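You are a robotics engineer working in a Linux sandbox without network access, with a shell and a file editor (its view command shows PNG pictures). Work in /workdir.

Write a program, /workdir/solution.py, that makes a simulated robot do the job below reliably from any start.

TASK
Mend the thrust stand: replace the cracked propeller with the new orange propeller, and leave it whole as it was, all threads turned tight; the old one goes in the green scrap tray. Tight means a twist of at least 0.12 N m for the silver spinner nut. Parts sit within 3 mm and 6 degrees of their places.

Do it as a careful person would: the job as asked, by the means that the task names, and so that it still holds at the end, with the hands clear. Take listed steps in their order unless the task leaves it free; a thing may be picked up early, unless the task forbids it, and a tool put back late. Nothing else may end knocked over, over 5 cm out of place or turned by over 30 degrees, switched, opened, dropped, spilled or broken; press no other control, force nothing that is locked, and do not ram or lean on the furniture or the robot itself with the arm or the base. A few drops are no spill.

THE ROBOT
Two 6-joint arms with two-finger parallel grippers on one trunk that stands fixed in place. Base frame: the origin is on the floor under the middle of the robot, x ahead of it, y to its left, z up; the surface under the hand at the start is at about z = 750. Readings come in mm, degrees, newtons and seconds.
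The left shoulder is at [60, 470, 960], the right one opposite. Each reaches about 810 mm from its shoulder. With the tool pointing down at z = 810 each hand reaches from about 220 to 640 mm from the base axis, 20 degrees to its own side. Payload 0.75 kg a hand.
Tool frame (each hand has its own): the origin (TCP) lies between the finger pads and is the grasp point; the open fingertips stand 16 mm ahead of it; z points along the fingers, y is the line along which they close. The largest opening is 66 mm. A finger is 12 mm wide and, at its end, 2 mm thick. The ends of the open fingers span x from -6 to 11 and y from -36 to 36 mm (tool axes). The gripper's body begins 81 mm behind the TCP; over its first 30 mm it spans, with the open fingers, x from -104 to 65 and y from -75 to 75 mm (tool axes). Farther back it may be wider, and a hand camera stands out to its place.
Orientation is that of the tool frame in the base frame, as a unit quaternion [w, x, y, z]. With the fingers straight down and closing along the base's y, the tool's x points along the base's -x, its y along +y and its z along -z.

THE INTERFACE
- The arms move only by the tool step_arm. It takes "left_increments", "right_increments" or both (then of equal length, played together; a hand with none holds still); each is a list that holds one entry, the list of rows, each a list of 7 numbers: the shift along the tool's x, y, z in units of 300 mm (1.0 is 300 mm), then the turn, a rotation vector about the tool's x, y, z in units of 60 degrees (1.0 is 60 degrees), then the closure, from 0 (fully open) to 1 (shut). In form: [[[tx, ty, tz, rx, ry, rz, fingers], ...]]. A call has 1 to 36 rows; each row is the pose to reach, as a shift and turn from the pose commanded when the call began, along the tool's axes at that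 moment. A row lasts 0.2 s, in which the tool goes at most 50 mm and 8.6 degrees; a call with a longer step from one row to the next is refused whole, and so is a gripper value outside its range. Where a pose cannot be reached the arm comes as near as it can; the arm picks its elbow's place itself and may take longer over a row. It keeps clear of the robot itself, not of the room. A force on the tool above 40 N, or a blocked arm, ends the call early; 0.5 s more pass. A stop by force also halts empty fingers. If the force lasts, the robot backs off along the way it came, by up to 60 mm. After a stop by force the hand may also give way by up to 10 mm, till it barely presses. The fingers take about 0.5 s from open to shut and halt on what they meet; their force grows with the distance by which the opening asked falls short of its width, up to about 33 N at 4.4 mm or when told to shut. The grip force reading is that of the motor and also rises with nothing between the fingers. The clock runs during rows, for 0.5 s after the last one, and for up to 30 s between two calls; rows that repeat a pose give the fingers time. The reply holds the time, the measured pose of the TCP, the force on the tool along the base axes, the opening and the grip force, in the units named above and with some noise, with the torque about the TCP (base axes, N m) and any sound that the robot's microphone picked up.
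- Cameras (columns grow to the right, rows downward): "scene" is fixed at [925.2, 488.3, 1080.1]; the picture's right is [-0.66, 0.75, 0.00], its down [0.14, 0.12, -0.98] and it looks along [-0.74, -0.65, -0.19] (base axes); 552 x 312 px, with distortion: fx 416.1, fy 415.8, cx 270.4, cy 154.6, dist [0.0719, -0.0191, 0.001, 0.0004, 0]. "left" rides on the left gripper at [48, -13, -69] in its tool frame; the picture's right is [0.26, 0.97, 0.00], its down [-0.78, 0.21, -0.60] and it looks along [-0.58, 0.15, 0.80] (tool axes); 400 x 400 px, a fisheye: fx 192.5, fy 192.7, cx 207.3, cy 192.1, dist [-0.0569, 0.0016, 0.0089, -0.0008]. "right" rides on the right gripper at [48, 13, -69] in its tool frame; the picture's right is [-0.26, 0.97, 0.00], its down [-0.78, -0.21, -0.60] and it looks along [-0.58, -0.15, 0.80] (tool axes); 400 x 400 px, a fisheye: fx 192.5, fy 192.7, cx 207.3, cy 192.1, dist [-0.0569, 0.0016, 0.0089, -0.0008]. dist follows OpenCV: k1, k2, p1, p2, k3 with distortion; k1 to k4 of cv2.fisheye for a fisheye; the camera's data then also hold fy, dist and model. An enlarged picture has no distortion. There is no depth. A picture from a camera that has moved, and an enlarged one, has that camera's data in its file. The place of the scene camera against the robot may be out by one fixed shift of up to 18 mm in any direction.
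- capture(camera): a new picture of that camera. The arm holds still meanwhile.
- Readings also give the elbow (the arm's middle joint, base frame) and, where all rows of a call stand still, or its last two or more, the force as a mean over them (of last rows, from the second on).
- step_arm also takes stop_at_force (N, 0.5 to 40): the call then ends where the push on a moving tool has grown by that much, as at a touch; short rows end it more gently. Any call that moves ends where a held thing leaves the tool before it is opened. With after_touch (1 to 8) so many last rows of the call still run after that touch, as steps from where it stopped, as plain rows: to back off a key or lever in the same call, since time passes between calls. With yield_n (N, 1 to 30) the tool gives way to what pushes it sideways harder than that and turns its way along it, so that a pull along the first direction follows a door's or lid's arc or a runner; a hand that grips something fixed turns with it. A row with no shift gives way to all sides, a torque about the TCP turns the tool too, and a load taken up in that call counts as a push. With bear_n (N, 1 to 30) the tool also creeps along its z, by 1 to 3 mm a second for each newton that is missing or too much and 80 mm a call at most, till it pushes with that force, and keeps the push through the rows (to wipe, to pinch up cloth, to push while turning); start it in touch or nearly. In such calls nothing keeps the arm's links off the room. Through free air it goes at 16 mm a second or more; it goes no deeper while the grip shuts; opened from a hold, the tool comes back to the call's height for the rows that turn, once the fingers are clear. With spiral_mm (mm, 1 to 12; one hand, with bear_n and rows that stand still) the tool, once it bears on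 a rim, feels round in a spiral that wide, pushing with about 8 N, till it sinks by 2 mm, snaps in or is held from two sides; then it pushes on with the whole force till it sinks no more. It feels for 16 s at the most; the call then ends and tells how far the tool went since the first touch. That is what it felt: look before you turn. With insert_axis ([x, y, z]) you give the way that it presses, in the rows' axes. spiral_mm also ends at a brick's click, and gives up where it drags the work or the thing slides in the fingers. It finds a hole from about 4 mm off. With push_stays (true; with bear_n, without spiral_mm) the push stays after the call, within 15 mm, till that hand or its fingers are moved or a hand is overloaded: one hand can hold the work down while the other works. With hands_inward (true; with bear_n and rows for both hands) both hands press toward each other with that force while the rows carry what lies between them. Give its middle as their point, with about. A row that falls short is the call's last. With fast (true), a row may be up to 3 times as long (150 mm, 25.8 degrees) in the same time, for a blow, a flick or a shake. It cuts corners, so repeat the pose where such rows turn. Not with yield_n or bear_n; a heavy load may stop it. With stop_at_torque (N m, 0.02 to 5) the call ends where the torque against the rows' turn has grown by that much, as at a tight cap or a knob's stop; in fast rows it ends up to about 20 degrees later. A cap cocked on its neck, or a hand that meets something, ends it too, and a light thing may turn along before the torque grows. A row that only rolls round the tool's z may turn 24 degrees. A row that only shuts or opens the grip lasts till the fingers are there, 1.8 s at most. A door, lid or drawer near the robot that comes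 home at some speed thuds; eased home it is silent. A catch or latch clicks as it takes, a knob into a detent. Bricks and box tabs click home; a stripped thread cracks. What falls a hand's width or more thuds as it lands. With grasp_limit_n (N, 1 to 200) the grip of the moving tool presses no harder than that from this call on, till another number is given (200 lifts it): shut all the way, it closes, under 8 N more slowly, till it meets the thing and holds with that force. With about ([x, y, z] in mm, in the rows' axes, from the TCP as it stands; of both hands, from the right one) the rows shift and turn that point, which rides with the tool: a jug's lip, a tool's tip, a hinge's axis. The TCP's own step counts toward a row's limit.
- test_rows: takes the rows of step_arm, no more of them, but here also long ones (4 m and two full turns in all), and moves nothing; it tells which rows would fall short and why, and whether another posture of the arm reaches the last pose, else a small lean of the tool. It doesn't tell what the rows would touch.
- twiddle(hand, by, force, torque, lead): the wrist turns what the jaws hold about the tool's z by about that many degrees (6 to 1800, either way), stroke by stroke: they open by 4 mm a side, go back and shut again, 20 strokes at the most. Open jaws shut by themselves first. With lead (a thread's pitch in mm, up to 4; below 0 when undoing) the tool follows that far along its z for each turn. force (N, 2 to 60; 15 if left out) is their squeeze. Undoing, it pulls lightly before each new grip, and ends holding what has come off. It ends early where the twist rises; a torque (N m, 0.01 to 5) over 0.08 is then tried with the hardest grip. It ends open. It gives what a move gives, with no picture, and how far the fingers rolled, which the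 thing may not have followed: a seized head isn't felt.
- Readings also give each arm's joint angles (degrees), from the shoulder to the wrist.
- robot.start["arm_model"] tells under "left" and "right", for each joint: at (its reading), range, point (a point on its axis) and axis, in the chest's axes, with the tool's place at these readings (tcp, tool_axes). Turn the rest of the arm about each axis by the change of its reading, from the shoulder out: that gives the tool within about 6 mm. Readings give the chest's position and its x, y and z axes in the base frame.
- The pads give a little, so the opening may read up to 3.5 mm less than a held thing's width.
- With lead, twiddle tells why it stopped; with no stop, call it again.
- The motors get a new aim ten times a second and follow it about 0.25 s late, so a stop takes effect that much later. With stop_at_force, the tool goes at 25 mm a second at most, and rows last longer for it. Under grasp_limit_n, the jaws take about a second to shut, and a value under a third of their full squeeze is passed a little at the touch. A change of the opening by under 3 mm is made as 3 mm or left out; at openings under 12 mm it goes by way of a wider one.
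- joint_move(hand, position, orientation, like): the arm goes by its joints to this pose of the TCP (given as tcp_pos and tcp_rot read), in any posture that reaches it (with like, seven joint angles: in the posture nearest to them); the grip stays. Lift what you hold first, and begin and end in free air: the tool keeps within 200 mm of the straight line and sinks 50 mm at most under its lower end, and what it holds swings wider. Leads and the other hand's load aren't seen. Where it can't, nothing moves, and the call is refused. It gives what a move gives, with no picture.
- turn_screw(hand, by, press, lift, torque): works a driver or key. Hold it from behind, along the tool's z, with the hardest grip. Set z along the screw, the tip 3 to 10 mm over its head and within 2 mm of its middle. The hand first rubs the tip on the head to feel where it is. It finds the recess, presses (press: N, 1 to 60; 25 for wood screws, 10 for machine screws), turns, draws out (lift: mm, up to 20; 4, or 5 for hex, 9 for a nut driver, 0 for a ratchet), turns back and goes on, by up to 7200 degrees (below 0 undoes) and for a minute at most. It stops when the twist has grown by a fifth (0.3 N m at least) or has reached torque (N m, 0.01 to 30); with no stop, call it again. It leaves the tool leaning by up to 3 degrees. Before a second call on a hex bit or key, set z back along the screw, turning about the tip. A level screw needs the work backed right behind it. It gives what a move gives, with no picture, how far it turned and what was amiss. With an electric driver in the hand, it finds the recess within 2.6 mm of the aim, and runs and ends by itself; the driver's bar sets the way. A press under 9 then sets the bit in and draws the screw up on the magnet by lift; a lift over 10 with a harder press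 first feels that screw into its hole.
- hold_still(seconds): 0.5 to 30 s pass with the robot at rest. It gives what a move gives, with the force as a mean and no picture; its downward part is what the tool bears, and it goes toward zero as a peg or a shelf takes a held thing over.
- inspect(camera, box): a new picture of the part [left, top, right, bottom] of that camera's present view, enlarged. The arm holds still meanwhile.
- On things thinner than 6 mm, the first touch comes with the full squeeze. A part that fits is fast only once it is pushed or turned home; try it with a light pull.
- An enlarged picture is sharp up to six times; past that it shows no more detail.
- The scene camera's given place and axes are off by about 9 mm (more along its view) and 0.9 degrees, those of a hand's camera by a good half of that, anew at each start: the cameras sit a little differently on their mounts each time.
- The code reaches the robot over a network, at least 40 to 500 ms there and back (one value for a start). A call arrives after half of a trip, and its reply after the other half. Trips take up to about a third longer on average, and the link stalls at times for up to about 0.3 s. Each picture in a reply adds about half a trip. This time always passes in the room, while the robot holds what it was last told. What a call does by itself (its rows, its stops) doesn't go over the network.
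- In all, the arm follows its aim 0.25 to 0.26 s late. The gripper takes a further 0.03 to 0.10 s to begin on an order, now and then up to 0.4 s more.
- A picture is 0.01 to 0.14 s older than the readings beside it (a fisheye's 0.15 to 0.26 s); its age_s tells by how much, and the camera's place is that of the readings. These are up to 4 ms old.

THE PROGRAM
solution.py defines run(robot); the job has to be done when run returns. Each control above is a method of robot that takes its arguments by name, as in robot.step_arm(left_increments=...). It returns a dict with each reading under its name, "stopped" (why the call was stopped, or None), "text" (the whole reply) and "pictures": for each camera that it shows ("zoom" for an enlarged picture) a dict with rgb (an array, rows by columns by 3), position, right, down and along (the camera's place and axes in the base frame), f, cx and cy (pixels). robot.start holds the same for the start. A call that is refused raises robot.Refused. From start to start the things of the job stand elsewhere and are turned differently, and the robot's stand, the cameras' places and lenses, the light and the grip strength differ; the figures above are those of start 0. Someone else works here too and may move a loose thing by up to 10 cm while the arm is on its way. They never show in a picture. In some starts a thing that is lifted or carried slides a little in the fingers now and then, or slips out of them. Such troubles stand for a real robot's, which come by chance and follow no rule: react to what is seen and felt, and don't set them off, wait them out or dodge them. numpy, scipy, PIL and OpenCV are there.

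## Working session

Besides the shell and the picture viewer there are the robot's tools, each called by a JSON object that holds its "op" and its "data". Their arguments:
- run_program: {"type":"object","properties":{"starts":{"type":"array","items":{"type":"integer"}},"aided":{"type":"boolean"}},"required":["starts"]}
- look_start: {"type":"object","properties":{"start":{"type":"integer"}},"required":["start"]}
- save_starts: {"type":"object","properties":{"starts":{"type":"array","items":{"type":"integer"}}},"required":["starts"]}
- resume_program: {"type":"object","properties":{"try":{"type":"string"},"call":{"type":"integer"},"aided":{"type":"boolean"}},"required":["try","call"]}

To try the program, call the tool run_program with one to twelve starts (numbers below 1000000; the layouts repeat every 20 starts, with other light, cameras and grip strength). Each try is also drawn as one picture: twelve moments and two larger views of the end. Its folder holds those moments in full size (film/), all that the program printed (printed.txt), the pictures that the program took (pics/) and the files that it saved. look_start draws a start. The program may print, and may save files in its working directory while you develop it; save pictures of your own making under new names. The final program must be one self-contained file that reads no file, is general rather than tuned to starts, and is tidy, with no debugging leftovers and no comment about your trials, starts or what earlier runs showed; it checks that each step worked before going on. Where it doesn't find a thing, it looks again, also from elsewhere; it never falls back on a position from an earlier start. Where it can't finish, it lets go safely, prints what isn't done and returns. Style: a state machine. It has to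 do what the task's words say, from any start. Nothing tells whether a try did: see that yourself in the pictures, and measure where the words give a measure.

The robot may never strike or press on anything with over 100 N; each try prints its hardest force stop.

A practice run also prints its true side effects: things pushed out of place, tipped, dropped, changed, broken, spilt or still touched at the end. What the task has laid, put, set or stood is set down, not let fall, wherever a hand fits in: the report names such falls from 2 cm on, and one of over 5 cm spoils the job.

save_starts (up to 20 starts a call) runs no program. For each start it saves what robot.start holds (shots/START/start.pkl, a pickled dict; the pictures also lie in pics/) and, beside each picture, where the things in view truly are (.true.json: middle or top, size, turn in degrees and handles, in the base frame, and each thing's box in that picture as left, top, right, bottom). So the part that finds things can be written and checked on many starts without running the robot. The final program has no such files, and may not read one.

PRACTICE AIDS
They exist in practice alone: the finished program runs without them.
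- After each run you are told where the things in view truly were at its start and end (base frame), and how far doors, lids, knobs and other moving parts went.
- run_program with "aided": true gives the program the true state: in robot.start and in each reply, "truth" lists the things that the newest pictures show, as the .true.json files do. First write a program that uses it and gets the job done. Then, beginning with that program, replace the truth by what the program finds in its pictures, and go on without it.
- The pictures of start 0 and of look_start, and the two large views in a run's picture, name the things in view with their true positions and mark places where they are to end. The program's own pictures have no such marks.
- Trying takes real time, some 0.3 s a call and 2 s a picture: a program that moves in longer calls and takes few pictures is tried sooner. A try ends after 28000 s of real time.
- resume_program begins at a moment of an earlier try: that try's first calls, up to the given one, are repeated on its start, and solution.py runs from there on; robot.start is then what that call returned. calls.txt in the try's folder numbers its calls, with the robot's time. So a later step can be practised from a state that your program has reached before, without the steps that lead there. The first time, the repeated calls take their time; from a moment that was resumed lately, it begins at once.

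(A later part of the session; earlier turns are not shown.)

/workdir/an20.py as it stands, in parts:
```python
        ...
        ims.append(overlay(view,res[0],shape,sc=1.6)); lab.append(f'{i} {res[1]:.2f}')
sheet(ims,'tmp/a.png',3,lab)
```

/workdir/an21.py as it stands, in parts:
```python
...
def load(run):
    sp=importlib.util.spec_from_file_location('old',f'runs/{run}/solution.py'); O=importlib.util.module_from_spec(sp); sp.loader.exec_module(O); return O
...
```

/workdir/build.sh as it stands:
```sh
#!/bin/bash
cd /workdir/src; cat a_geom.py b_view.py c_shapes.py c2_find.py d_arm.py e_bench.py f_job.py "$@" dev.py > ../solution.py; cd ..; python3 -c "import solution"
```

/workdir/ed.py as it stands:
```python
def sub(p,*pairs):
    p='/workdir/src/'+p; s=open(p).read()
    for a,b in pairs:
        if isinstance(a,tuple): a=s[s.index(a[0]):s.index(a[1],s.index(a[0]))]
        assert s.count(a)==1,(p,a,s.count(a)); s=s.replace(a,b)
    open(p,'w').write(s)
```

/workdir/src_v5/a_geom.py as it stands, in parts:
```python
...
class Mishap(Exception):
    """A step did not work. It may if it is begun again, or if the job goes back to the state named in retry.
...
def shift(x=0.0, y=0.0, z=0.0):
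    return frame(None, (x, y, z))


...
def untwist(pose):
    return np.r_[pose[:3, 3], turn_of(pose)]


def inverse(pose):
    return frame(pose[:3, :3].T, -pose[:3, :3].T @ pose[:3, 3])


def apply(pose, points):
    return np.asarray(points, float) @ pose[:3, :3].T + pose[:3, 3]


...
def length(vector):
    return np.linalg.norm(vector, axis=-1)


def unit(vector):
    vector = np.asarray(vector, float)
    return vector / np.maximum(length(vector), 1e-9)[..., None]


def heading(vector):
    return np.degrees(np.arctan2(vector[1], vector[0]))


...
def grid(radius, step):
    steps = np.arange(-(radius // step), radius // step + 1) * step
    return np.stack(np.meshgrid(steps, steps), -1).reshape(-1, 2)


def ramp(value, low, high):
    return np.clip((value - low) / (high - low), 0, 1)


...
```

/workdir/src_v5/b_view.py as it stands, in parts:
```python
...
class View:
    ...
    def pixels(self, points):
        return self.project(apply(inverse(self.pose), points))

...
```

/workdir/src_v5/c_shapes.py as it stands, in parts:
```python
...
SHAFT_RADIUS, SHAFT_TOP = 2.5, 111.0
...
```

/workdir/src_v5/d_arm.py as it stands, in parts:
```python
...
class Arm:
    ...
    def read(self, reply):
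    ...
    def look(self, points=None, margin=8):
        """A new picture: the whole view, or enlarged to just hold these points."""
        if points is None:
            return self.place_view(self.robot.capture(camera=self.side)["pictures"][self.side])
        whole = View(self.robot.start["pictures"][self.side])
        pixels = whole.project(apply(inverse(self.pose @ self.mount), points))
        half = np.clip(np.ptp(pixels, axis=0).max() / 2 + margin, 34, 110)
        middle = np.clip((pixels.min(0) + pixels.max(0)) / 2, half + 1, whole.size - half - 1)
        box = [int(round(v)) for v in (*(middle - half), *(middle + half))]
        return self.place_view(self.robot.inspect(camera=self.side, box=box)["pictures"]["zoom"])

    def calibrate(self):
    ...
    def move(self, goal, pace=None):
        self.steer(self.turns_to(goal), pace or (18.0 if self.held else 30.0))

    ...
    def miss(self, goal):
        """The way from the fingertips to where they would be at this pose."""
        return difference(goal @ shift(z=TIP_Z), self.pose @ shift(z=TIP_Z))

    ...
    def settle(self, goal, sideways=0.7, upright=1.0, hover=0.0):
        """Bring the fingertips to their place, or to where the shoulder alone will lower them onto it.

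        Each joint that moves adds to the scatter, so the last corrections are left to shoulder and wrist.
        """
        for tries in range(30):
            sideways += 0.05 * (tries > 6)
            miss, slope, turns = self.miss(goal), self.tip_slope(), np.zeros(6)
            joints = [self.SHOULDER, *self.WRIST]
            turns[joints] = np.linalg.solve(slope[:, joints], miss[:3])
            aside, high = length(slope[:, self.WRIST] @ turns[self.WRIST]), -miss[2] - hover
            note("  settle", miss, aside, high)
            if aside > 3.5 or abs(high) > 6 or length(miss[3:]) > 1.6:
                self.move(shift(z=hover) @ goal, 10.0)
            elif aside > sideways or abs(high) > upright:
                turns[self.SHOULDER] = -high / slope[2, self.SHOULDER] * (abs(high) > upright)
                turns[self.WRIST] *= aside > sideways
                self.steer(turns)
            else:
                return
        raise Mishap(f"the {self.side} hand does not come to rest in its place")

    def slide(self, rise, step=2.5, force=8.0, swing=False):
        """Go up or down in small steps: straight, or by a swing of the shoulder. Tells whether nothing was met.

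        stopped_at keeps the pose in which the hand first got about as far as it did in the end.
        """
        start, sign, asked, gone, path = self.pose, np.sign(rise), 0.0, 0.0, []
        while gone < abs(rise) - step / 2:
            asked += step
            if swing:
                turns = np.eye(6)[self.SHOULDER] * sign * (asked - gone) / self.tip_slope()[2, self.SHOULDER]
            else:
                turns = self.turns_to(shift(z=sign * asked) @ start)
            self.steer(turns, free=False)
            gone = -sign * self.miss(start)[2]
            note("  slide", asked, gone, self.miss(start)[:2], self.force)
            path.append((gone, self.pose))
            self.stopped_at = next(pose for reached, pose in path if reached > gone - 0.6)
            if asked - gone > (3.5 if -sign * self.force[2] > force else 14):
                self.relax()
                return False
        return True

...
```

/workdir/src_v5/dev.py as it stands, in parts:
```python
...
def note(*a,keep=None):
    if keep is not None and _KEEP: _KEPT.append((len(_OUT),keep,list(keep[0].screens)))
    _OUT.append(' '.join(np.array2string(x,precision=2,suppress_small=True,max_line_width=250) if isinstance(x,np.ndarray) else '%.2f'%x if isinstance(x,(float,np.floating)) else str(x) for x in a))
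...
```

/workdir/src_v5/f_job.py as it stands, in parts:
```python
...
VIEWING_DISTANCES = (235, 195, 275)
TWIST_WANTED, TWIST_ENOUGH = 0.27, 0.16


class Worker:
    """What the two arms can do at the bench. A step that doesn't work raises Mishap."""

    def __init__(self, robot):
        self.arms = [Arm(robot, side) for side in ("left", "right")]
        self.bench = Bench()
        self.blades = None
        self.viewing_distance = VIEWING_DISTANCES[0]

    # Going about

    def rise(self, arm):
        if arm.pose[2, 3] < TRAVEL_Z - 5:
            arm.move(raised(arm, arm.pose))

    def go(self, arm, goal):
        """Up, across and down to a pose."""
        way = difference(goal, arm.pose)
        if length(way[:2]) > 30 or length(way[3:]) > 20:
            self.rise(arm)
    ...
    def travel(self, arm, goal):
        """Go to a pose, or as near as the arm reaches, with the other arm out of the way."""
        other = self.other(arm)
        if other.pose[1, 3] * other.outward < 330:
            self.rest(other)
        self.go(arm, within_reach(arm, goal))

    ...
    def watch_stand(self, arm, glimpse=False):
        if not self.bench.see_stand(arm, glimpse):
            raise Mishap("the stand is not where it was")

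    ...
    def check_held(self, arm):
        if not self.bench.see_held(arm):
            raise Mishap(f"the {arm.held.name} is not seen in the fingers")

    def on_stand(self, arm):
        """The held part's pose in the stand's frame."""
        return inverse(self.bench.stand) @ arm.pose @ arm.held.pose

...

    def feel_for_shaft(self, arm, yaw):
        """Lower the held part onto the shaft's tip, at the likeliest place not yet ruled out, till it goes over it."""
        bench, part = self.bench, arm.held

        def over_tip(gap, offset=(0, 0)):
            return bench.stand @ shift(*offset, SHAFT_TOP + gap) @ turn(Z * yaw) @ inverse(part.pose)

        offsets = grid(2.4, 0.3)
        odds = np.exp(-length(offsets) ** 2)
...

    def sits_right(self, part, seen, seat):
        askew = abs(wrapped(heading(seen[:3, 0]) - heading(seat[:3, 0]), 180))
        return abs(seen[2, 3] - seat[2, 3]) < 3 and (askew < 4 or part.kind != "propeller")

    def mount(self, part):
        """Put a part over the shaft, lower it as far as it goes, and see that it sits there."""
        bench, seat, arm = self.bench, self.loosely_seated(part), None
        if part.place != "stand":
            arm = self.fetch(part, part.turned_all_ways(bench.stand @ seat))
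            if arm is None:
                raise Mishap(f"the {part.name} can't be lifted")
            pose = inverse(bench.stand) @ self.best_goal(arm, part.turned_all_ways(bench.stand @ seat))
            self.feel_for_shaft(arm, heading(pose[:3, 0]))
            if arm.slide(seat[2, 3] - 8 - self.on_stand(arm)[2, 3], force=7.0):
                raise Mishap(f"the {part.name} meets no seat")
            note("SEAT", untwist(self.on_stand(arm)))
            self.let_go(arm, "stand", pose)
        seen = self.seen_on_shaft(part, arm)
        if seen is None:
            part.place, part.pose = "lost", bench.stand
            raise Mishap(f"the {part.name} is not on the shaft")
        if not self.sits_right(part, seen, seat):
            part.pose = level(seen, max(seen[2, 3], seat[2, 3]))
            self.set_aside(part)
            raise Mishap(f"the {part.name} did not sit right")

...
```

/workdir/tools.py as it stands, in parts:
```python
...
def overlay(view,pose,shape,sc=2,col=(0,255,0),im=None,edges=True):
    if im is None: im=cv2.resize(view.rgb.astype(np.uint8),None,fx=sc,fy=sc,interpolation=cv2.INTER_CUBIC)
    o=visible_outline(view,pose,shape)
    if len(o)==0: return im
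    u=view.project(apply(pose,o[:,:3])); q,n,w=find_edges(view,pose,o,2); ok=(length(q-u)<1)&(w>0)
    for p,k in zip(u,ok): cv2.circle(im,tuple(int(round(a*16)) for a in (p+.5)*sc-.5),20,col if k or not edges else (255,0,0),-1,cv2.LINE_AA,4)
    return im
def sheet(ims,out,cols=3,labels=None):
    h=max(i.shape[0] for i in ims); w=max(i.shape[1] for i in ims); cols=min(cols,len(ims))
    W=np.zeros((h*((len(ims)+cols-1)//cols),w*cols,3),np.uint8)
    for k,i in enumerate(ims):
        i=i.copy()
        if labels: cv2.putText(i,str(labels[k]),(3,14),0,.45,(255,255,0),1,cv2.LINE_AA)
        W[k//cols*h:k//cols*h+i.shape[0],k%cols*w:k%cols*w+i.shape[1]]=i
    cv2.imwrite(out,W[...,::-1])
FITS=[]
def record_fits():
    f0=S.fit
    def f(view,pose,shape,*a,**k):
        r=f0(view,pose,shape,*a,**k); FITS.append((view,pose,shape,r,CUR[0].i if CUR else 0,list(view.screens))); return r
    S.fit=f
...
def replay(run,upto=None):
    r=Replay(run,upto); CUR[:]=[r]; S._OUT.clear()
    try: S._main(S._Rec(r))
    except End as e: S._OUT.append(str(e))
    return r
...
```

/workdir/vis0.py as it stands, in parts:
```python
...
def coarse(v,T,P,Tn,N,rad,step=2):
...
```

```bash
cd /workdir && n=$(grep -n "===== fit_propeller" runs/030_start52/notes.txt | sed -n 2p | cut -d: -f1); sed -n "$((n)),$((n+330))p" runs/030_start52/notes.txt | grep -v "    #" | awk '/=====/{c++} c<2' | grep -B14 -A1 PECK | grep -v "^held\|^fit_part" | cut -c1-120 | head -90
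```

```text
    T#399 new:(428, -74, 870, -92, 2)
  settle [-1.33  1.49 -7.44  0.73 -0.3  -0.26] 1.11 3.94
    T#400 new:(426, -73, 866, -91, 2)
  settle [-0.18  0.65 -3.35  0.42 -0.71 -0.41] 0.34 -0.15
    T#401 new:(428, -74, 866, -91, 2)
  slide 2.00 -0.67 [-1.27  0.93] [-1.9  1.5  1.4]
    T#402 new:(429, -75, 866, -91, 2)
  slide 4.00 -0.18 [-2.8  2.2] [-0.9  1.3  3.4]
    T#403 new:(431, -77, 866, -91, 2)
  slide 6.00 -0.49 [-4.85  3.76] [-4.8  6.3  3.5]
    T#404 new:(432, -78, 861, -91, 2)
  slide 8.00 4.10 [-6.09  4.77] [-1.2  2.1  2.3]
    T#405 new:(432, -78, 856, -90, 2)
  slide 10.00 9.52 [-5.39  4.88] [-8.4  9.  -0.8]
PECK new propeller [0. 0.] met [ 5.43 -5.67] reached [  5.43  -5.67 104.73] [ -1.41  -1.05 -88.69]
    T#406 new:(432, -79, 859, -90, 2)
--
    T#419 new:(424, -70, 864, -91, 2)
  settle [-0.85 -0.48 -2.38  0.09 -0.69 -0.83] 1.09 -1.12
    T#420 new:(424, -70, 865, -91, 2)
  settle [-0.63  0.15 -3.22  0.28 -0.9  -1.03] 0.42 -0.28
    T#421 new:(425, -71, 865, -91, 2)
  slide 2.00 -0.04 [-0.95  0.52] [-2.2  3.4  2.4]
    T#422 new:(424, -70, 860, -91, 2)
  slide 4.00 4.16 [-0.39 -0.53] [-4.2  6.5  1.5]
    T#423 new:(424, -70, 859, -91, 3)
  slide 6.00 5.26 [-0.17 -0.53] [-5.4  5.9  1. ]
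    T#424 new:(424, -70, 858, -91, 3)
  slide 8.00 6.68 [-0.16 -0.53] [-1.8  3.1  1.3]
    T#425 new:(424, -70, 856, -91, 3)
  slide 10.00 8.89 [-0.09 -0.53] [-2.9  4.8  1.1]
PECK new propeller [0. 0.] met [-2.16  3.21] reached [ -2.16   3.21 105.34] [ -1.     1.04 -89.  ]
    T#426 new:(424, -69, 857, -90, 3)
--
  settle [-0.62  0.78 -4.3   0.57  0.22 -0.15] 0.44 0.80
    T#445 new:(426, -73, 866, -92, 1)
  slide 2.00 -0.55 [-1.09  0.82] [-1.   0.2  2.9]
    T#446 new:(427, -74, 866, -92, 1)
  slide 4.00 -0.01 [-1.92  1.96] [0.  0.5 3.5]
    T#447 new:(428, -75, 866, -91, 1)
  slide 6.00 0.04 [-2.77  2.88] [-1.8  3.9  4.2]
    T#448 new:(429, -75, 866, -91, 1)
  slide 8.00 0.09 [-3.19  3.43] [-7.7  9.8  6. ]
    T#449 new:(430, -77, 866, -91, 2)
  slide 10.00 -0.09 [-4.53  4.48] [-7.6  9.7  4.9]
    T#450 new:(430, -78, 866, -91, 2)
  slide 12.00 -0.13 [-4.74  5.5 ] [-4.6  6.   7.2]
    T#451 new:(430, -79, 863, -91, 2)
PECK new propeller [0. 0.] met [ 0.08 -0.43] reached [  3.69  -6.64 112.1 ] [ -0.99  -1.98 -89.32]
    T#452 new:(430, -80, 868, -91, 2)
--
    T#462 new:(424, -71, 867, -93, 2)
  settle [ 0.11 -0.06 -5.32 -1.05 -0.39  0.96] 1.04 1.82
    T#463 new:(425, -71, 865, -93, 2)
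  settle [-0.33  0.23 -3.51 -1.13 -0.36  0.78] 0.22 0.01
    T#464 new:(424, -70, 862, -93, 2)
  slide 2.00 3.20 [ 0.4  -0.98] [-8.6 12.  -0.9]
    T#465 new:(425, -70, 862, -93, 2)
  slide 4.00 3.34 [-0.03 -0.22] [ 1.5 -1.8  1.6]
    T#466 new:(425, -70, 859, -93, 2)
  slide 6.00 6.56 [ 0.06 -0.52] [-3.5  3.8  1.9]
    T#467 new:(425, -70, 858, -93, 2)
  slide 8.00 6.85 [-0.14 -0.42] [ 1.4 -0.8  3.3]
    T#468 new:(424, -70, 853, -93, 3)
  slide 10.00 12.03 [ 0.1  -1.18] [-7.7 10.4  0.6]
PECK new propeller [0.  0.3] met [-1.47  2.82] reached [ -1.47   2.82 102.6 ] [  0.54   2.22 -90.97]
    T#469 new:(424, -70, 855, -93, 3)
--
  settle [-0.5   1.09 -3.8   0.16  0.13  0.19] 0.83 0.30
  settle [-0.4   0.99 -3.9   0.16  0.13  0.19] 0.67 0.40
  settle [-0.4   0.99 -3.9   0.16  0.13  0.19] 0.67 0.40
  settle [-0.4   0.89 -3.9   0.16  0.13  0.19] 0.55 0.40
    T#483 new:(425, -73, 866, -92, 1)
  settle [-0.3   0.89 -3.9   0.16  0.13  0.19] 0.54 0.40
  settle [-0.3   0.89 -3.8   0.16  0.13  0.19] 0.56 0.30
  settle [-0.3   0.89 -3.9   0.16  0.13  0.19] 0.54 0.40
  settle [-0.3   0.89 -3.9   0.16  0.13  0.19] 0.54 0.40
    T#487 new:(426, -73, 866, -92, 1)
  slide 2.00 0.17 [-0.75  0.63] [ 3.9 -3.5  6.1]
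  slide 4.00 0.16 [-0.8   0.72] [-2.3  2.9  5.5]
    T#489 new:(427, -74, 866, -92, 1)
  slide 6.00 0.29 [-1.53  1.69] [ 3.5 -4.2  7.6]
PECK new propeller [0.  0.3] met [ 0.13 -1.06] reached [  0.78  -1.7  114.84] [ -0.02  -0.71 -90.2 ]
    T#491 new:(424, -71, 867, -92, 1)
--
  settle [-0.93  0.69 -4.04  0.49  1.25 -0.05] 0.65 0.54
    T#501 new:(426, -72, 866, -92, 1)
  settle [-0.38  0.59 -4.03  0.48  1.11  0.08] 0.16 0.53
  slide 2.00 -0.04 [-0.46  0.42] [-0.6  2.   4. ]
    T#503 new:(426, -72, 866, -92, 0)
```

```bash
cd /workdir && cat tools.py keep.py && ls runs/030_start52 && ls runs/030_start52/pics | sed -n 1,5p && grep -n "#26[5-9] \|#27[01] " runs/030_start52/notes.txt
```

```text
import pickle, numpy as np, cv2, importlib, sys, glob
import solution as S
from solution import *
np.set_printoptions(precision=2,suppress=True,linewidth=220)
class End(Exception): pass
class Replay:
    class Refused(Exception): pass
    def __init__(s,run,upto=None):
        s.start,s.calls=pickle.load(open(f'runs/{run}/log.pkl','rb')); s.i=0; s.upto=upto
    def __getattr__(s,n):
        def f(**k):
            if s.i>=len(s.calls) or (s.upto and s.i>=s.upto): raise End()
            m,kk,rep=s.calls[s.i]
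            if m!=n: raise End(f'diverged at {s.i+1}: {n} for {m}')
            s.i+=1
            if isinstance(rep,tuple): raise s.Refused(rep[1])
            return rep
        return f
def overlay(view,pose,shape,sc=2,col=(0,255,0),im=None,edges=True):
    if im is None: im=cv2.resize(view.rgb.astype(np.uint8),None,fx=sc,fy=sc,interpolation=cv2.INTER_CUBIC)
    o=visible_outline(view,pose,shape)
    if len(o)==0: return im
    u=view.project(apply(pose,o[:,:3])); q,n,w=find_edges(view,pose,o,2); ok=(length(q-u)<1)&(w>0)
    for p,k in zip(u,ok): cv2.circle(im,tuple(int(round(a*16)) for a in (p+.5)*sc-.5),20,col if k or not edges else (255,0,0),-1,cv2.LINE_AA,4)
    return im
def sheet(ims,out,cols=3,labels=None):
    h=max(i.shape[0] for i in ims); w=max(i.shape[1] for i in ims); cols=min(cols,len(ims))
    W=np.zeros((h*((len(ims)+cols-1)//cols),w*cols,3),np.uint8)
    for k,i in enumerate(ims):
        i=i.copy()
        if labels: cv2.putText(i,str(labels[k]),(3,14),0,.45,(255,255,0),1,cv2.LINE_AA)
        W[k//cols*h:k//cols*h+i.shape[0],k%cols*w:k%cols*w+i.shape[1]]=i
    cv2.imwrite(out,W[...,::-1])
FITS=[]
def record_fits():
    f0=S.fit
    def f(view,pose,shape,*a,**k):
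        r=f0(view,pose,shape,*a,**k); FITS.append((view,pose,shape,r,CUR[0].i if CUR else 0,list(view.screens))); return r
    S.fit=f
CUR=[]
def replay(run,upto=None):
    r=Replay(run,upto); CUR[:]=[r]; S._OUT.clear()
    try: S._main(S._Rec(r))
    except End as e: S._OUT.append(str(e))
    return r
def _screen(c):
    if 'hulls' in c:
        def screen(points):
            flat = points[:, :2] / np.maximum(points[:, 2:], 1e-3); hidden = np.zeros(len(points), bool)
            for hull in c['hulls']:
                inward = unit(np.roll(hull, -1, 0) - hull)[:, ::-1] * (-1, 1)
                hidden |= (((flat[:, None] - hull) * inward).sum(-1) > -0.008).all(1)
            return hidden
        return screen
    return part_screen(inverse(c['to_part']),c['kind'])
def kept(pattern='*'):
    out=[]
    for f in sorted(glob.glob(f'tmp/keep_{pattern}.pkl')):
        for o in pickle.load(open(f,'rb')):
            v=o['view']; v.screens=[_screen(c) for c in o['screens']]; v.blurred={}; v.grain=np.median(length(np.diff(cv2.blur(v.rgb, (2, 3))[::4, ::2], axis=1))); out.append(o)
    return out
# collect the inputs of fit_part from replays
from tools import *
import sys
for run in sys.argv[1:]:
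    S._KEPT.clear(); r=replay(run); out=[]
    for at,(view,kind,poses,radius,tilt),scr in S._KEPT:
        call=[l for l in S._OUT[:at] if l.startswith('    #')][-1].split()[0][1:]
        out.append(dict(run=run,call=int(call),view=view,kind=kind,poses=poses,radius=radius,tilt=tilt,screens=scr,line=S._OUT[at]))
    for o in out:
        sc=[]
        for f in o['screens']:
            c=dict(zip(f.__code__.co_freevars,[x.cell_contents for x in f.__closure__])); sc.append(c)
        o['screens']=sc
    for o in out: o['view'].screens=[]
    pickle.dump(out,open(f'tmp/keep_{run}.pkl','wb')); print(run,len(out),S._OUT[-1][:60])
calls.txt
film
film.png
log.pkl
notes.txt
pics
printed.txt
solution.py
000_left.json
000_left.png
000_right.json
000_right.png
000_scene.json
347:    #265 inspect left
349:    #266 inspect left
351:    T#267 new:(448, -75, 899, -97, 1)
352:    #267 capture left
354:    T#268 new:(425, -73, 879, -91, 1)
355:    T#269 new:(425, -72, 869, -91, 1)
356:    #270 inspect left
358:    #271 inspect left
```

```bash
cd /workdir && cat > an35.py <<'E'
from tools import *
record_fits()
r=replay('030_start52',345)
ims=[];lab=[]
for view,pose,shape,res,i,scr in FITS:
    if i in (265,270,286,305) :
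        view.screens=scr
        ims.append(overlay(view,res[0],shape,sc=max(1,int(640/view.size[0])) if view.size[0]<640 else 1)); lab.append(f'{i} {res[1]:.2f} {res[2]}'); print(i,view.size,view.focal,untwist(inverse(res[0])))
sheet(ims[:2],'tmp/a.png',2,lab)
E
python3 an35.py
```

```text
265 [400 400] [93.2 93.2] [  7.73  81.68 211.58 112.18  15.58   2.48]
270 [400 400] [140.9 140.9] [-23.04  82.86 183.27 112.15  22.53   5.32]
286 [400 400] [93.2 93.2] [-23.3   84.68 178.33 111.1   23.09   4.9 ]
305 [400 400] [93.2 93.2] [-20.37  85.52 179.9  112.38  22.67   4.03]
```

View /workdir/tmp/a.png

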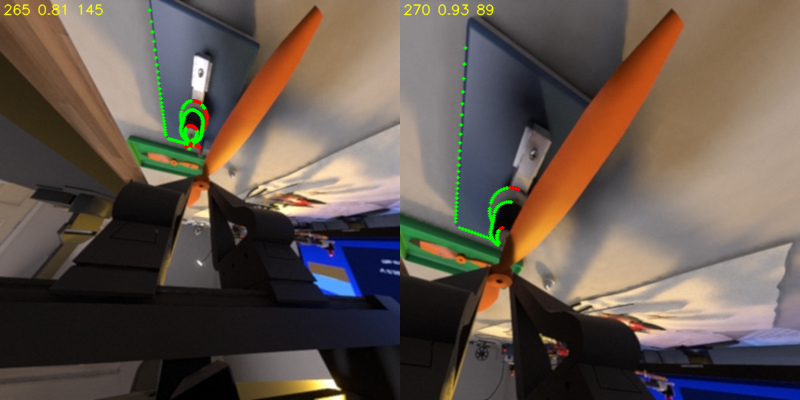

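```bash
cd /workdir && cat > an36.py <<'E'
import pickle,glob,numpy as np,re
for run in sorted(glob.glob('runs/029_*')+glob.glob('runs/030_*')):
    st,calls=pickle.load(open(run+'/log.pkl','rb'))
    L=open(run+'/notes.txt').read().split('\n')
    fs=[]
    for i,l in enumerate(L):
        if l.startswith('see_stand'):
            j=i-1
            while not L[j].startswith('    #'): j-=1
            n=int(L[j].split()[0][1:]); rep=calls[n-1][2]
            fs.append(rep['pictures']['zoom']['f'])
    print(run,len(fs),np.percentile(fs,[0,10,50,90,100]).round(), [l.split()[1:] for l in L if l.startswith('PLAN new')])
E
python3 an36.py; n=$(grep -n "T#483" runs/030_start34/notes.txt | cut -d: -f1); sed -n "$((n-32)),$((n+14))p" runs/030_start34/notes.txt | grep -v "    #" | cut -c1-150
```

```text
runs/029_start1 47 [ 93. 206. 252. 322. 368.] [['new', 'propeller', '98.18', "('left',", '0,', '180)']]
runs/029_start10 45 [ 93. 176. 241. 317. 358.] [['new', 'propeller', '102.26', "('left',", '0,', '180)']]
runs/029_start16 46 [ 93. 137. 256. 329. 379.] [['new', 'propeller', '130.44', "('left',", '20,', '180)']]
runs/029_start17 46 [ 93. 177. 280. 336. 380.] [['new', 'propeller', '100.79', "('left',", '0,', '180)']]
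runs/029_start18 45 [ 93. 163. 264. 315. 357.] [['new', 'propeller', '103.46', "('left',", '0,', '180)']]
runs/029_start4 45 [ 93. 142. 271. 329. 395.] [['new', 'propeller', '107.03', "('left',", '0,', '180)']]
runs/030_start23 48 [ 93. 219. 255. 317. 369.] [['new', 'propeller', '101.41', "('left',", '0,', '180)']]
runs/030_start28 45 [ 93. 223. 260. 333. 389.] [['new', 'propeller', '99.56', "('left',", '0,', '180)']]
runs/030_start29 46 [ 93. 225. 279. 343. 406.] [['new', 'propeller', '115.13', "('left',", '5,', '180)']]
runs/030_start31 52 [ 93.  98. 264. 310. 370.] [['new', 'propeller', '110.40', "('left',", '5,', '180)']]
runs/030_start34 45 [ 93. 259. 285. 357. 413.] [['new', 'propeller', '99.42', "('left',", '0,', '180)']]
runs/030_start39 46 [ 93. 236. 254. 333. 379.] [['new', 'propeller', '101.64', "('left',", '0,', '180)']]
runs/030_start47 46 [ 93. 253. 269. 352. 385.] [['new', 'propeller', '103.74', "('left',", '0,', '180)']]
runs/030_start52 63 [ 93.  93. 263. 323. 384.] [['new', 'propeller', '153.79', "('left',", '30,', '180)']]
ON SHAFT spinner nut [ -0.4    0.31 108.5    0.31  -0.01  10.73]
===== tighten
see_stand left False 0.88 168 tilt [-0.02  0.06] z 749.84 moved [0.09 0.38 0.04]
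see_stand left False 0.93 170 tilt [-0.61 -0.32] z 750.05 moved [-0.78  1.53 -0.07]
  settle [ 0.42 -2.44  2.51 -1.35 -0.35  0.  ] 2.01 -2.51
  settle [-0.47 -0.83 -0.04 -0.89 -0.12  0.01] 0.95 0.04
  settle [-0.44  0.37 -0.21 -0.51  0.02 -0.09] 0.54 0.21
    T#461 new:(326, 30, 839, -94, 0)
    T#463 nut:(325, 30, 871, -130, 0)
  turn 287.95 287.48 torque -0.09 [ 1.5 -3.4  7.1] 22.60 107.36
see_stand left False 0.93 164 tilt [-0.09  0.16] z 749.84 moved [ 0.05 -0.12  0.02]
  settle [ 0.51  0.97  0.28 -0.24  0.08  0.  ] 1.12 -0.28
  settle [ 0.19  0.83  0.49 -0.33  0.15 -0.  ] 0.93 -0.49
  settle [ 0.29  0.73  0.49 -0.33  0.15 -0.  ] 0.85 -0.49
  settle [ 0.26  0.74  0.5  -0.27  0.24 -0.01] 0.85 -0.50
  settle [ 0.29  0.63  0.49 -0.33  0.15 -0.  ] 0.76 -0.49
  settle [ 0.39  0.53  0.49 -0.33  0.15 -0.  ] 0.71 -0.49
  settle [-0.36 -1.4   0.52 -0.7   0.42  0.08] 1.37 -0.52
  settle [-0.67  0.28  0.12 -0.45  0.38 -0.  ] 0.75 -0.12
    T#474 nut:(325, 30, 871, -129, 0)
    T#475 nut:(325, 30, 871, -130, 0)
    T#476 nut:(325, 30, 871, -60, 0)
  turn 287.48 287.19 torque -0.13 [-3.1  4.5  3.2] 22.20 106.72
see_stand left False 0.92 162 tilt [0.08 0.01] z 749.82 moved [0.03 0.11 0.01]
  settle [ 2.16 -0.33  3.05 -0.24  0.01  0.  ] 1.87 -3.05
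  settle [ 0.9  -0.4   0.13  0.01  0.53 -0.  ] 0.97 -0.13
  settle [ 0.49 -0.1   0.53  0.01  0.53 -0.  ] 0.44 -0.53
    T#482 new:(325, 30, 839, -94, 0) nut:(325, 30, 871, -59, 0)
    T#483 new:(327, 32, 839, -92, 0) washer:(327, 32, 848, -73, 0) nut:(327, 32, 870, 21, 0) stand:(327, 32, 806, -88, 0)
  turn 287.81 287.26 torque -0.08 [ 3.9 -7.2  1.8] 21.10 106.08
see_stand left False 0.92 166 tilt [-0.06 -0.07] z 750.33 moved [1.75 2.37 2.05]
  settle [ 2.74  0.69  0.68 -0.1   0.21  0.  ] 2.80 -0.68
  settle [ 0.11  0.22  0.99 -0.38  1.    0.15] 0.39 -0.99
    T#489 nut:(327, 32, 870, 95, 0)
  turn 287.92 287.36 torque -0.05 [ 2.3 -3.   0.6] 22.60 105.45
see_stand left False 0.93 167 tilt [ 0.02 -0.  ] z 749.93 moved [-0.23 -0.17  0.08]
  settle [ 2.26  0.09  1.23 -0.32  0.67  0.  ] 2.17 -1.23
  settle [-0.22 -0.69 -0.48 -0.4   1.32  0.32] 0.79 0.48
  settle [ 1.45 -0.61  1.08 -0.2   1.02 -0.01] 1.42 -1.08
  settle [-0.25  0.13 -1.12  0.12  1.65  0.21] 0.16 1.12
  settle [ 2.56 -0.93  0.31 -0.08 -0.21  0.02] 2.69 -0.31
```

```bash
cd /workdir && n=$(grep -n "MISHAP.*come to rest" runs/028_start11/notes.txt | head -1 | cut -d: -f1); sed -n "$((n-50)),$((n))p" runs/028_start11/notes.txt | grep -v "    #" | cut -c1-110 | sed -n '1,14p;34,50p'; grep -h "^SEAT" runs/02[1-39]_*/notes.txt runs/030_*/notes.txt | tr -d '[]' | awk '{printf "%s ", $4}'; cat > an37.py <<'E'
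import glob,re,numpy as np
rows=[]
for run in sorted(glob.glob('runs/029_*')+glob.glob('runs/030_*')+glob.glob('runs/02[23]_*')):
    L=[l for l in open(run+'/notes.txt').read().split('\n') if not l.startswith('    ')]
    for i,l in enumerate(L):
        if l.startswith('PECK'):
            j=i-1; seq=[]
            while L[j].startswith('  slide'):
                v=[float(x) for x in re.findall(r'-?\d+\.?\d*',L[j])]; seq.insert(0,v); j-=1
            z=float(re.findall(r'-?\d+\.?\d*',l.split('reached')[1])[2])
            rows.append((z<109.4,l.split()[2][:4],run[5:],[(round(v[0]-v[1],1),round(np.hypot(v[2],v[3]),1)) for v in seq if v[0]-v[1]>3.5]))
print()
for ok in (True,False):
    print('OK' if ok else 'MISSED',sum(r[0]==ok for r in rows))
    for r in rows:
        if r[0]==ok and r[3] and (not ok or r[1]!='nut' ): print('  ',r[1],r[2],' '.join(f'{a}/{b}' for a,b in r[3]))
E
python3 an37.py
```

```text
  slide 12.50 10.49 [0.21 0.35] [-7.8 10.5  3.3]
    T#562 new:(375, -20, 839, 93, 1) washer:(375, -21, 848, 160, 179)
  slide 15.00 10.69 [0.09 0.58] [ 2.7 -3.3 11.1]
    T#563 new:(375, -20, 840, 93, 1) washer:(375, -21, 849, 160, 179)
SEAT [ -0.08  -0.03  95.21  -0.17   0.62 -55.79]
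    T#564 new:(375, -20, 839, 93, 0) washer:(375, -21, 848, 160, 180)
see_stand left False 0.88 200 tilt [ 0.2  -0.11] z 750.15 moved [-0.4  -0.4  -0.07]
fit_part washer 0.50 0.94 87 [-0.16  0.35  0.83  0.25 -0.5   0.  ]
ON SHAFT thrust washer [  0.2    0.33  94.83  -0.02  -0.58 -56.27]
===== fit_nut
fit_resting nut 0.88 0 [448.2  -65.46 749.08  -0.01   0.01 -90.  ]
FOUND spinner nut [448.08 -65.59 750.     0.     0.   -90.  ]
PLAN spinner nut 107.50 ('right', 0, 15)
fit_part nut 0.50 0.75 105 [-1.11 -1.12 -0.03 -0.21  0.11  0.  ]
  settle [-3.45  0.13 -2.19 -0.59  0.35  0.71] 2.95 2.19
  settle [-3.35  0.21 -1.96 -0.92 -0.11  1.13] 2.91 1.96
  settle [-2.93  0.51 -1.74 -1.16 -0.65  1.46] 2.64 1.74
  settle [-3.4   0.08 -2.23 -0.42  0.38  0.4 ] 2.88 2.23
  settle [-3.09  0.25 -1.99 -0.76 -0.09  0.88] 2.66 1.99
  settle [-2.88  0.42 -1.76 -1.1  -0.56  1.2 ] 2.55 1.76
  settle [-3.07  0.26 -2.05 -0.62  0.09  0.56] 2.64 2.05
  settle [-2.88  0.32 -1.76 -1.09 -0.56  1.05] 2.52 1.76
  settle [-3.19  0.32 -2.13 -0.33  0.31  0.4 ] 2.76 2.13
  settle [-3.18  0.39 -1.9  -0.67 -0.16  0.89] 2.81 1.90
  settle [-3.    0.41 -1.85 -0.71 -0.41  1.06] 2.66 1.85
  settle [-2.85  0.54 -1.59 -1.2  -0.9   1.47] 2.59 1.59
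MISHAP fit_nut the right hand does not come to rest in its place
-0.28 1.01 -0.1 -0.6 2.12 0.12 86.15 97.49 108.11 85.87 94.5 106. 86.17 94.23 108.99 85.75 94.3 108.79 86.06 94.31 108.31 85.55 94.05 109.09 85.81 94.54 108.82 86.79 94.48 108.6 88.22 94.39 108.47 85.44 94.05 108.82 86.44 95.13 108.62 86. 95.55 108.61 85.8 94.34 109.21 85.83 94.42 108.37 85.6 94.57 109.04 85.98 95.08 108.6 85.59 94.29 108.19 85.65 95.34 108.12 85.67 94.09 108.39 87.28 94.42 108.56 
OK 65
   prop 022_start12 4.7/0.2 6.2/0.2 5.2/0.4 4.1/0.2
   prop 029_start16 4.2/1.7 6.3/3.3 8.1/4.3 10.2/5.3 9.0/7.3 6.2/7.7 4.2/7.7
   prop 029_start18 3.6/0.7
   prop 029_start4 4.6/1.6 3.7/0.9 5.1/0.9
   wash 030_start23 3.8/0.8 4.6/0.5 5.0/0.6
   wash 030_start31 4.8/0.8
   wash 030_start39 4.1/1.2
   wash 030_start47 3.9/0.2
   prop 030_start52 4.2/3.6 6.5/6.1 3.9/7.7
   wash 030_start52 4.6/1.1
MISSED 29
   nut 022_start12 5.2/1.6 7.3/2.4 9.0/3.2
   nut 022_start12 4.2/2.3 6.2/2.8 8.2/3.7
   nut 022_start13 5.2/1.2 7.4/1.5 9.4/1.6
   wash 022_start7 3.8/1.0 5.8/1.1 7.7/1.1
   wash 023_start15 4.1/0.8 6.0/0.9
   nut 023_start15 4.1/0.7 6.2/1.1
   nut 023_start5 3.6/2.5 5.2/3.6 7.3/4.5
   wash 029_start1 4.6/0.5 6.5/0.6
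   wash 029_start1 5.2/1.7 7.2/1.8
   wash 029_start17 4.5/1.2 6.5/1.6
   prop 030_start23 4.2/1.7 6.3/1.8 8.3/1.8
   prop 030_start23 4.6/3.0 6.6/3.0 8.6/3.3
   nut 030_start23 4.7/2.0 6.6/2.5 8.6/2.8
   wash 030_start29 5.0/2.2 7.0/2.2 8.9/2.9
   prop 030_start31 4.4/2.7 6.6/4.7
   wash 030_start31 4.0/1.7 5.9/2.2 7.7/2.6 9.7/2.9
   wash 030_start31 5.4/1.0
   wash 030_start39 4.5/1.8 6.4/1.9
   nut 030_start47 4.4/1.3 6.4/1.4 8.4/1.5
   prop 030_start52 3.8/0.5 5.6/1.3 7.8/1.3 9.7/1.8 11.9/3.3
   prop 030_start52 4.0/0.4 6.0/0.5 8.0/1.2
   prop 030_start52 4.2/1.4 6.0/1.7 8.1/2.3 10.2/3.6
   prop 030_start52 4.0/0.5 5.8/1.8 7.7/1.8 9.9/3.0 11.6/4.0
   prop 030_start52 4.0/2.7 6.0/4.0 7.9/4.7 10.1/6.4 12.1/7.3
   prop 030_start52 3.8/1.1 5.7/2.3
   prop 030_start52 4.0/0.7 6.2/1.1 8.1/2.1 10.2/2.8 12.2/3.9
   prop 030_start52 4.0/0.4 6.0/1.3 7.9/2.9 9.9/3.5 11.8/4.3 14.0/5.7
   prop 030_start52 4.3/1.2 6.3/1.8 8.4/2.5 10.5/3.5 12.4/4.0
   wash 030_start52 3.9/1.1 6.2/1.4 8.2/1.5 10.2/1.5
```

```bash
cd /workdir && cat > /tmp/e1.py <<'E'
from ed import sub
sub('d_arm.py',
("""        middle = np.clip((pixels.min(0) + pixels.max(0)) / 2, half + 1, whole.size - half - 1)
""","""        middle = np.clip((pixels.min(0) + pixels.max(0)) / 2, half + 1, whole.size - half - 1)
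        while length(np.abs(middle - whole.centre) + half) > 1.18 * whole.focal[0]:
            middle += unit(whole.centre - middle)
"""),
('''"""A new picture: the whole view, or enlarged to just hold these points."""''',
'''"""A new picture: the whole view, or enlarged round these points.

        An enlargement keeps off the fisheye's rim, where it would come out coarse.
        """'''),
("""            sideways += 0.05 * (tries > 6)
""","""            if tries > 6:
                sideways, upright = sideways + 0.05, upright + 0.1
"""),
("""            if asked - gone > (3.5 if -sign * self.force[2] > force else 14):
""","""            pushing = -sign * self.force[2] > force or swing and length(self.miss(start)[:2]) > 2.2
            if asked - gone > (3.5 if pushing else 14):
"""))
s=open('src/f_job.py').read()
a=s.index("    def feel_for_shaft("); b=s.index("    def sits_right(")
s=s[:a]+'''    def feel_for_shaft(self, arm, seat):
        """Lower the held part onto the shaft's tip, at the likeliest place not yet ruled out, till it slides home."""
        bench, part, depth = self.bench, arm.held, SHAFT_TOP - seat[2, 3]
        tip, drift, touches = SHAFT_TOP * Z, np.zeros(2), []

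        def over_tip(gap, aim=(0, 0)):
            return bench.stand @ shift(*aim, max(tip[2], SHAFT_TOP) - seat[2, 3] + gap) @ seat @ inverse(part.pose)

        def height():
            return self.on_stand(arm)[2, 3] - tip[2]

        self.travel(arm, over_tip(30) @ shift(y=-25 * np.sign(arm.mount[1, 3])))
        self.watch_stand(arm)
        self.check_held(arm)
        arm.move(over_tip(22))
        for _ in range(14):
            aim = next_aim(tip, touches)
            arm.move(over_tip(5, aim - drift), pace=10.0)
            self.watch_stand(arm, glimpse=True)
            self.check_held(arm)
            arm.settle(over_tip(0, aim - drift), 0.4, 1.5, hover=3.5)
            arm.slide(-6 - height(), 2.0, 7.0, swing=True)
            touch = apply(inverse(bench.stand) @ arm.stopped_at, part.pose[:3, 3])
            note("PECK", part.name, aim, "met", touch, "reached", self.on_stand(arm)[:3, 3], "tip", tip)
            if length(touch[:2]) < 7:
                if height() < -1.6 and arm.slide(-depth - 8 - height(), force=7.0):
                    raise Mishap(f"the {part.name} meets no seat")
                if height() < -depth / 2:
                    return
                drift += 0.5 * (touch[:2] - aim)
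                touches.append(np.r_[touch[:2], tip[2] + height()])
                tip = felt_tip(touches, apply(inverse(bench.stand) @ arm.pose, arm.mount[:3, 3]))
            arm.slide(5 - height() + max(SHAFT_TOP - tip[2], 0), 3.0)
        raise Mishap(f"the {part.name} does not go over the shaft")

'''+s[b:]
open('src/f_job.py','w').write(s)
sub('f_job.py',
("""            self.feel_for_shaft(arm, heading(pose[:3, 0]))
            if arm.slide(seat[2, 3] - 8 - self.on_stand(arm)[2, 3], force=7.0):
                raise Mishap(f"the {part.name} meets no seat")
""","""            self.feel_for_shaft(arm, pose)
"""),
("""TWIST_WANTED, TWIST_ENOUGH = 0.27, 0.16

""",'''TWIST_WANTED, TWIST_ENOUGH = 0.27, 0.16


def felt_tip(touches, eye):
    """Where the shaft's tip is, from the places at which a part has touched it.

    A picture tells a direction better than a distance, so the tip lies along the line of sight to the motor.
    """
    error = np.mean(touches, axis=0)[2] - SHAFT_TOP
    sight = eye - 70 * Z
    return SHAFT_TOP * Z + sight / sight[2] * np.sign(error) * max(abs(error) - 1.2, 0)


def next_aim(tip, touches):
    """The place near the tip at which a bore is likeliest to go over it, after it didn't at the touches."""
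    places = tip[:2] + grid(2.4, 0.3)
    odds = np.exp(-length(places - tip[:2]) ** 2)
    for touch in touches:
        odds *= 0.1 + ramp(length(places - touch[:2]), 0.6, 1.4)
    return places[np.argmax(np.exp(-length(places[:, None] - places) ** 2 / 2) @ odds)]

'''))
E
python3 /tmp/e1.py && ./build.sh && grep -h PECK runs/02[239]_*/notes.txt runs/030_*/notes.txt | grep -v start52 | sed 's/.*PECK \([a-z]* [a-z]*\).*reached \[\([^]]*\)\].*/\1 \2/' | awk '$5>107{a[$2]=a[$2]" "$5} END{for(k in a)print k,a[k]}'; n=$(grep -n "MISHAP" runs/030_start31/notes.txt | head -1 | cut -d: -f1); sed -n "$((n-10)),$((n+24))p" runs/030_start31/notes.txt | cut -c1-130
```

```text
washer  111.75 111.8 111.94 111.79 111.87 111.69 112.39 110.91 111.79 111.91
nut  111.77 111.88 108.16 111.8 108.47 112.12 108.85 112.08 108.33 108.7 109.32 108.59 108.48 108.73 108.61 108.61 112.44 109.23 108.37 108.55 108.73 108.2 108.16 111.76 108.37 108.56
propeller  112.14 112.49 112.2 115.77 115.78 115.44 115.49 112.1 114.84 115.25 114.13 115.89
===== fit_washer
    #320 inspect left
fit_resting washer 0.94 0 [502.48  77.77 749.46  -0.02  -0.04   0.28]
FOUND thrust washer [502.38  77.85 750.     0.     0.     0.28]
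PLAN thrust washer 63.76 ('left', 5, 90)
    #324 inspect left
fit_part washer 0.50 0.97 89 [-2.14  0.16  0.01  0.04 -0.15 -0.  ]
    T#325 washer:(522, 158, 754, -62, 0)
    #326 inspect left
fit_part washer 0.50 0.07 6 [ 5.35 -4.75 -7.65 -0.02  0.04  0.  ]
MISHAP fit_washer the thrust washer is not where it was
===== recover
    #331 capture left
match stand [370.56 -22.61 750.     0.     0.     0.  ] 0.59
    #332 inspect left
see_stand left False 0.94 224 tilt [-0.21 -0.32] z 750.24 moved [ 1.41 -0.13  0.36]
    #333 inspect left
see_stand left False 0.92 220 tilt [-0.01  0.  ] z 749.92 moved [-0.04 -0.06 -0.01]
    #336 capture right
match stand [368.93 -22.81 750.     0.     0.     0.  ] 0.55
    #337 inspect right
see_stand right False 0.91 218 tilt [0.38 0.23] z 750.06 moved [ 0.9  -2.28  0.41]
    #338 inspect right
see_stand right False 0.92 221 tilt [ 0. -0.] z 750.03 moved [-0.03 -0.05 -0.01]
===== fit_washer
    #342 inspect left
fit_resting washer 0.00 0 [512.29  72.38 743.     0.    -0.     0.28]
    #344 capture left
match washer [518.24 155.99 750.     0.     0.   -90.  ] 0.88
    #348 capture left
match washer [518.24 155.99 750.     0.     0.   -90.  ] 0.86
    #349 inspect left
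fit_resting washer 0.93 0 [519.36 156.48 750.1    0.01  -0.02 -90.  ]
FOUND thrust washer [519.38 156.48 750.    -0.    -0.   -90.  ]
PLAN thrust washer 91.29 ('left', 25, -90)
```

```bash
cd /workdir && cat > /tmp/e2.py <<'E'
from ed import sub
sub('f_job.py',
("""    error = np.mean(touches, axis=0)[2] - SHAFT_TOP
    sight = eye - 70 * Z
    return SHAFT_TOP * Z + sight / sight[2] * np.sign(error) * max(abs(error) - 1.2, 0)
""","""    error, sight = np.mean(touches, axis=0)[2] - (SHAFT_TOP + 1), eye - 70 * Z
    return SHAFT_TOP * Z + sight / sight[2] * (error if abs(error) > 2 else 0)
"""),
("if height() < -1.6 and arm.slide","if height() < -1 and arm.slide"),
("if height() < -depth / 2:","if height() < -max(depth - 8, 1):"))
E
python3 /tmp/e2.py && ./build.sh
```

```text
(no output)
```

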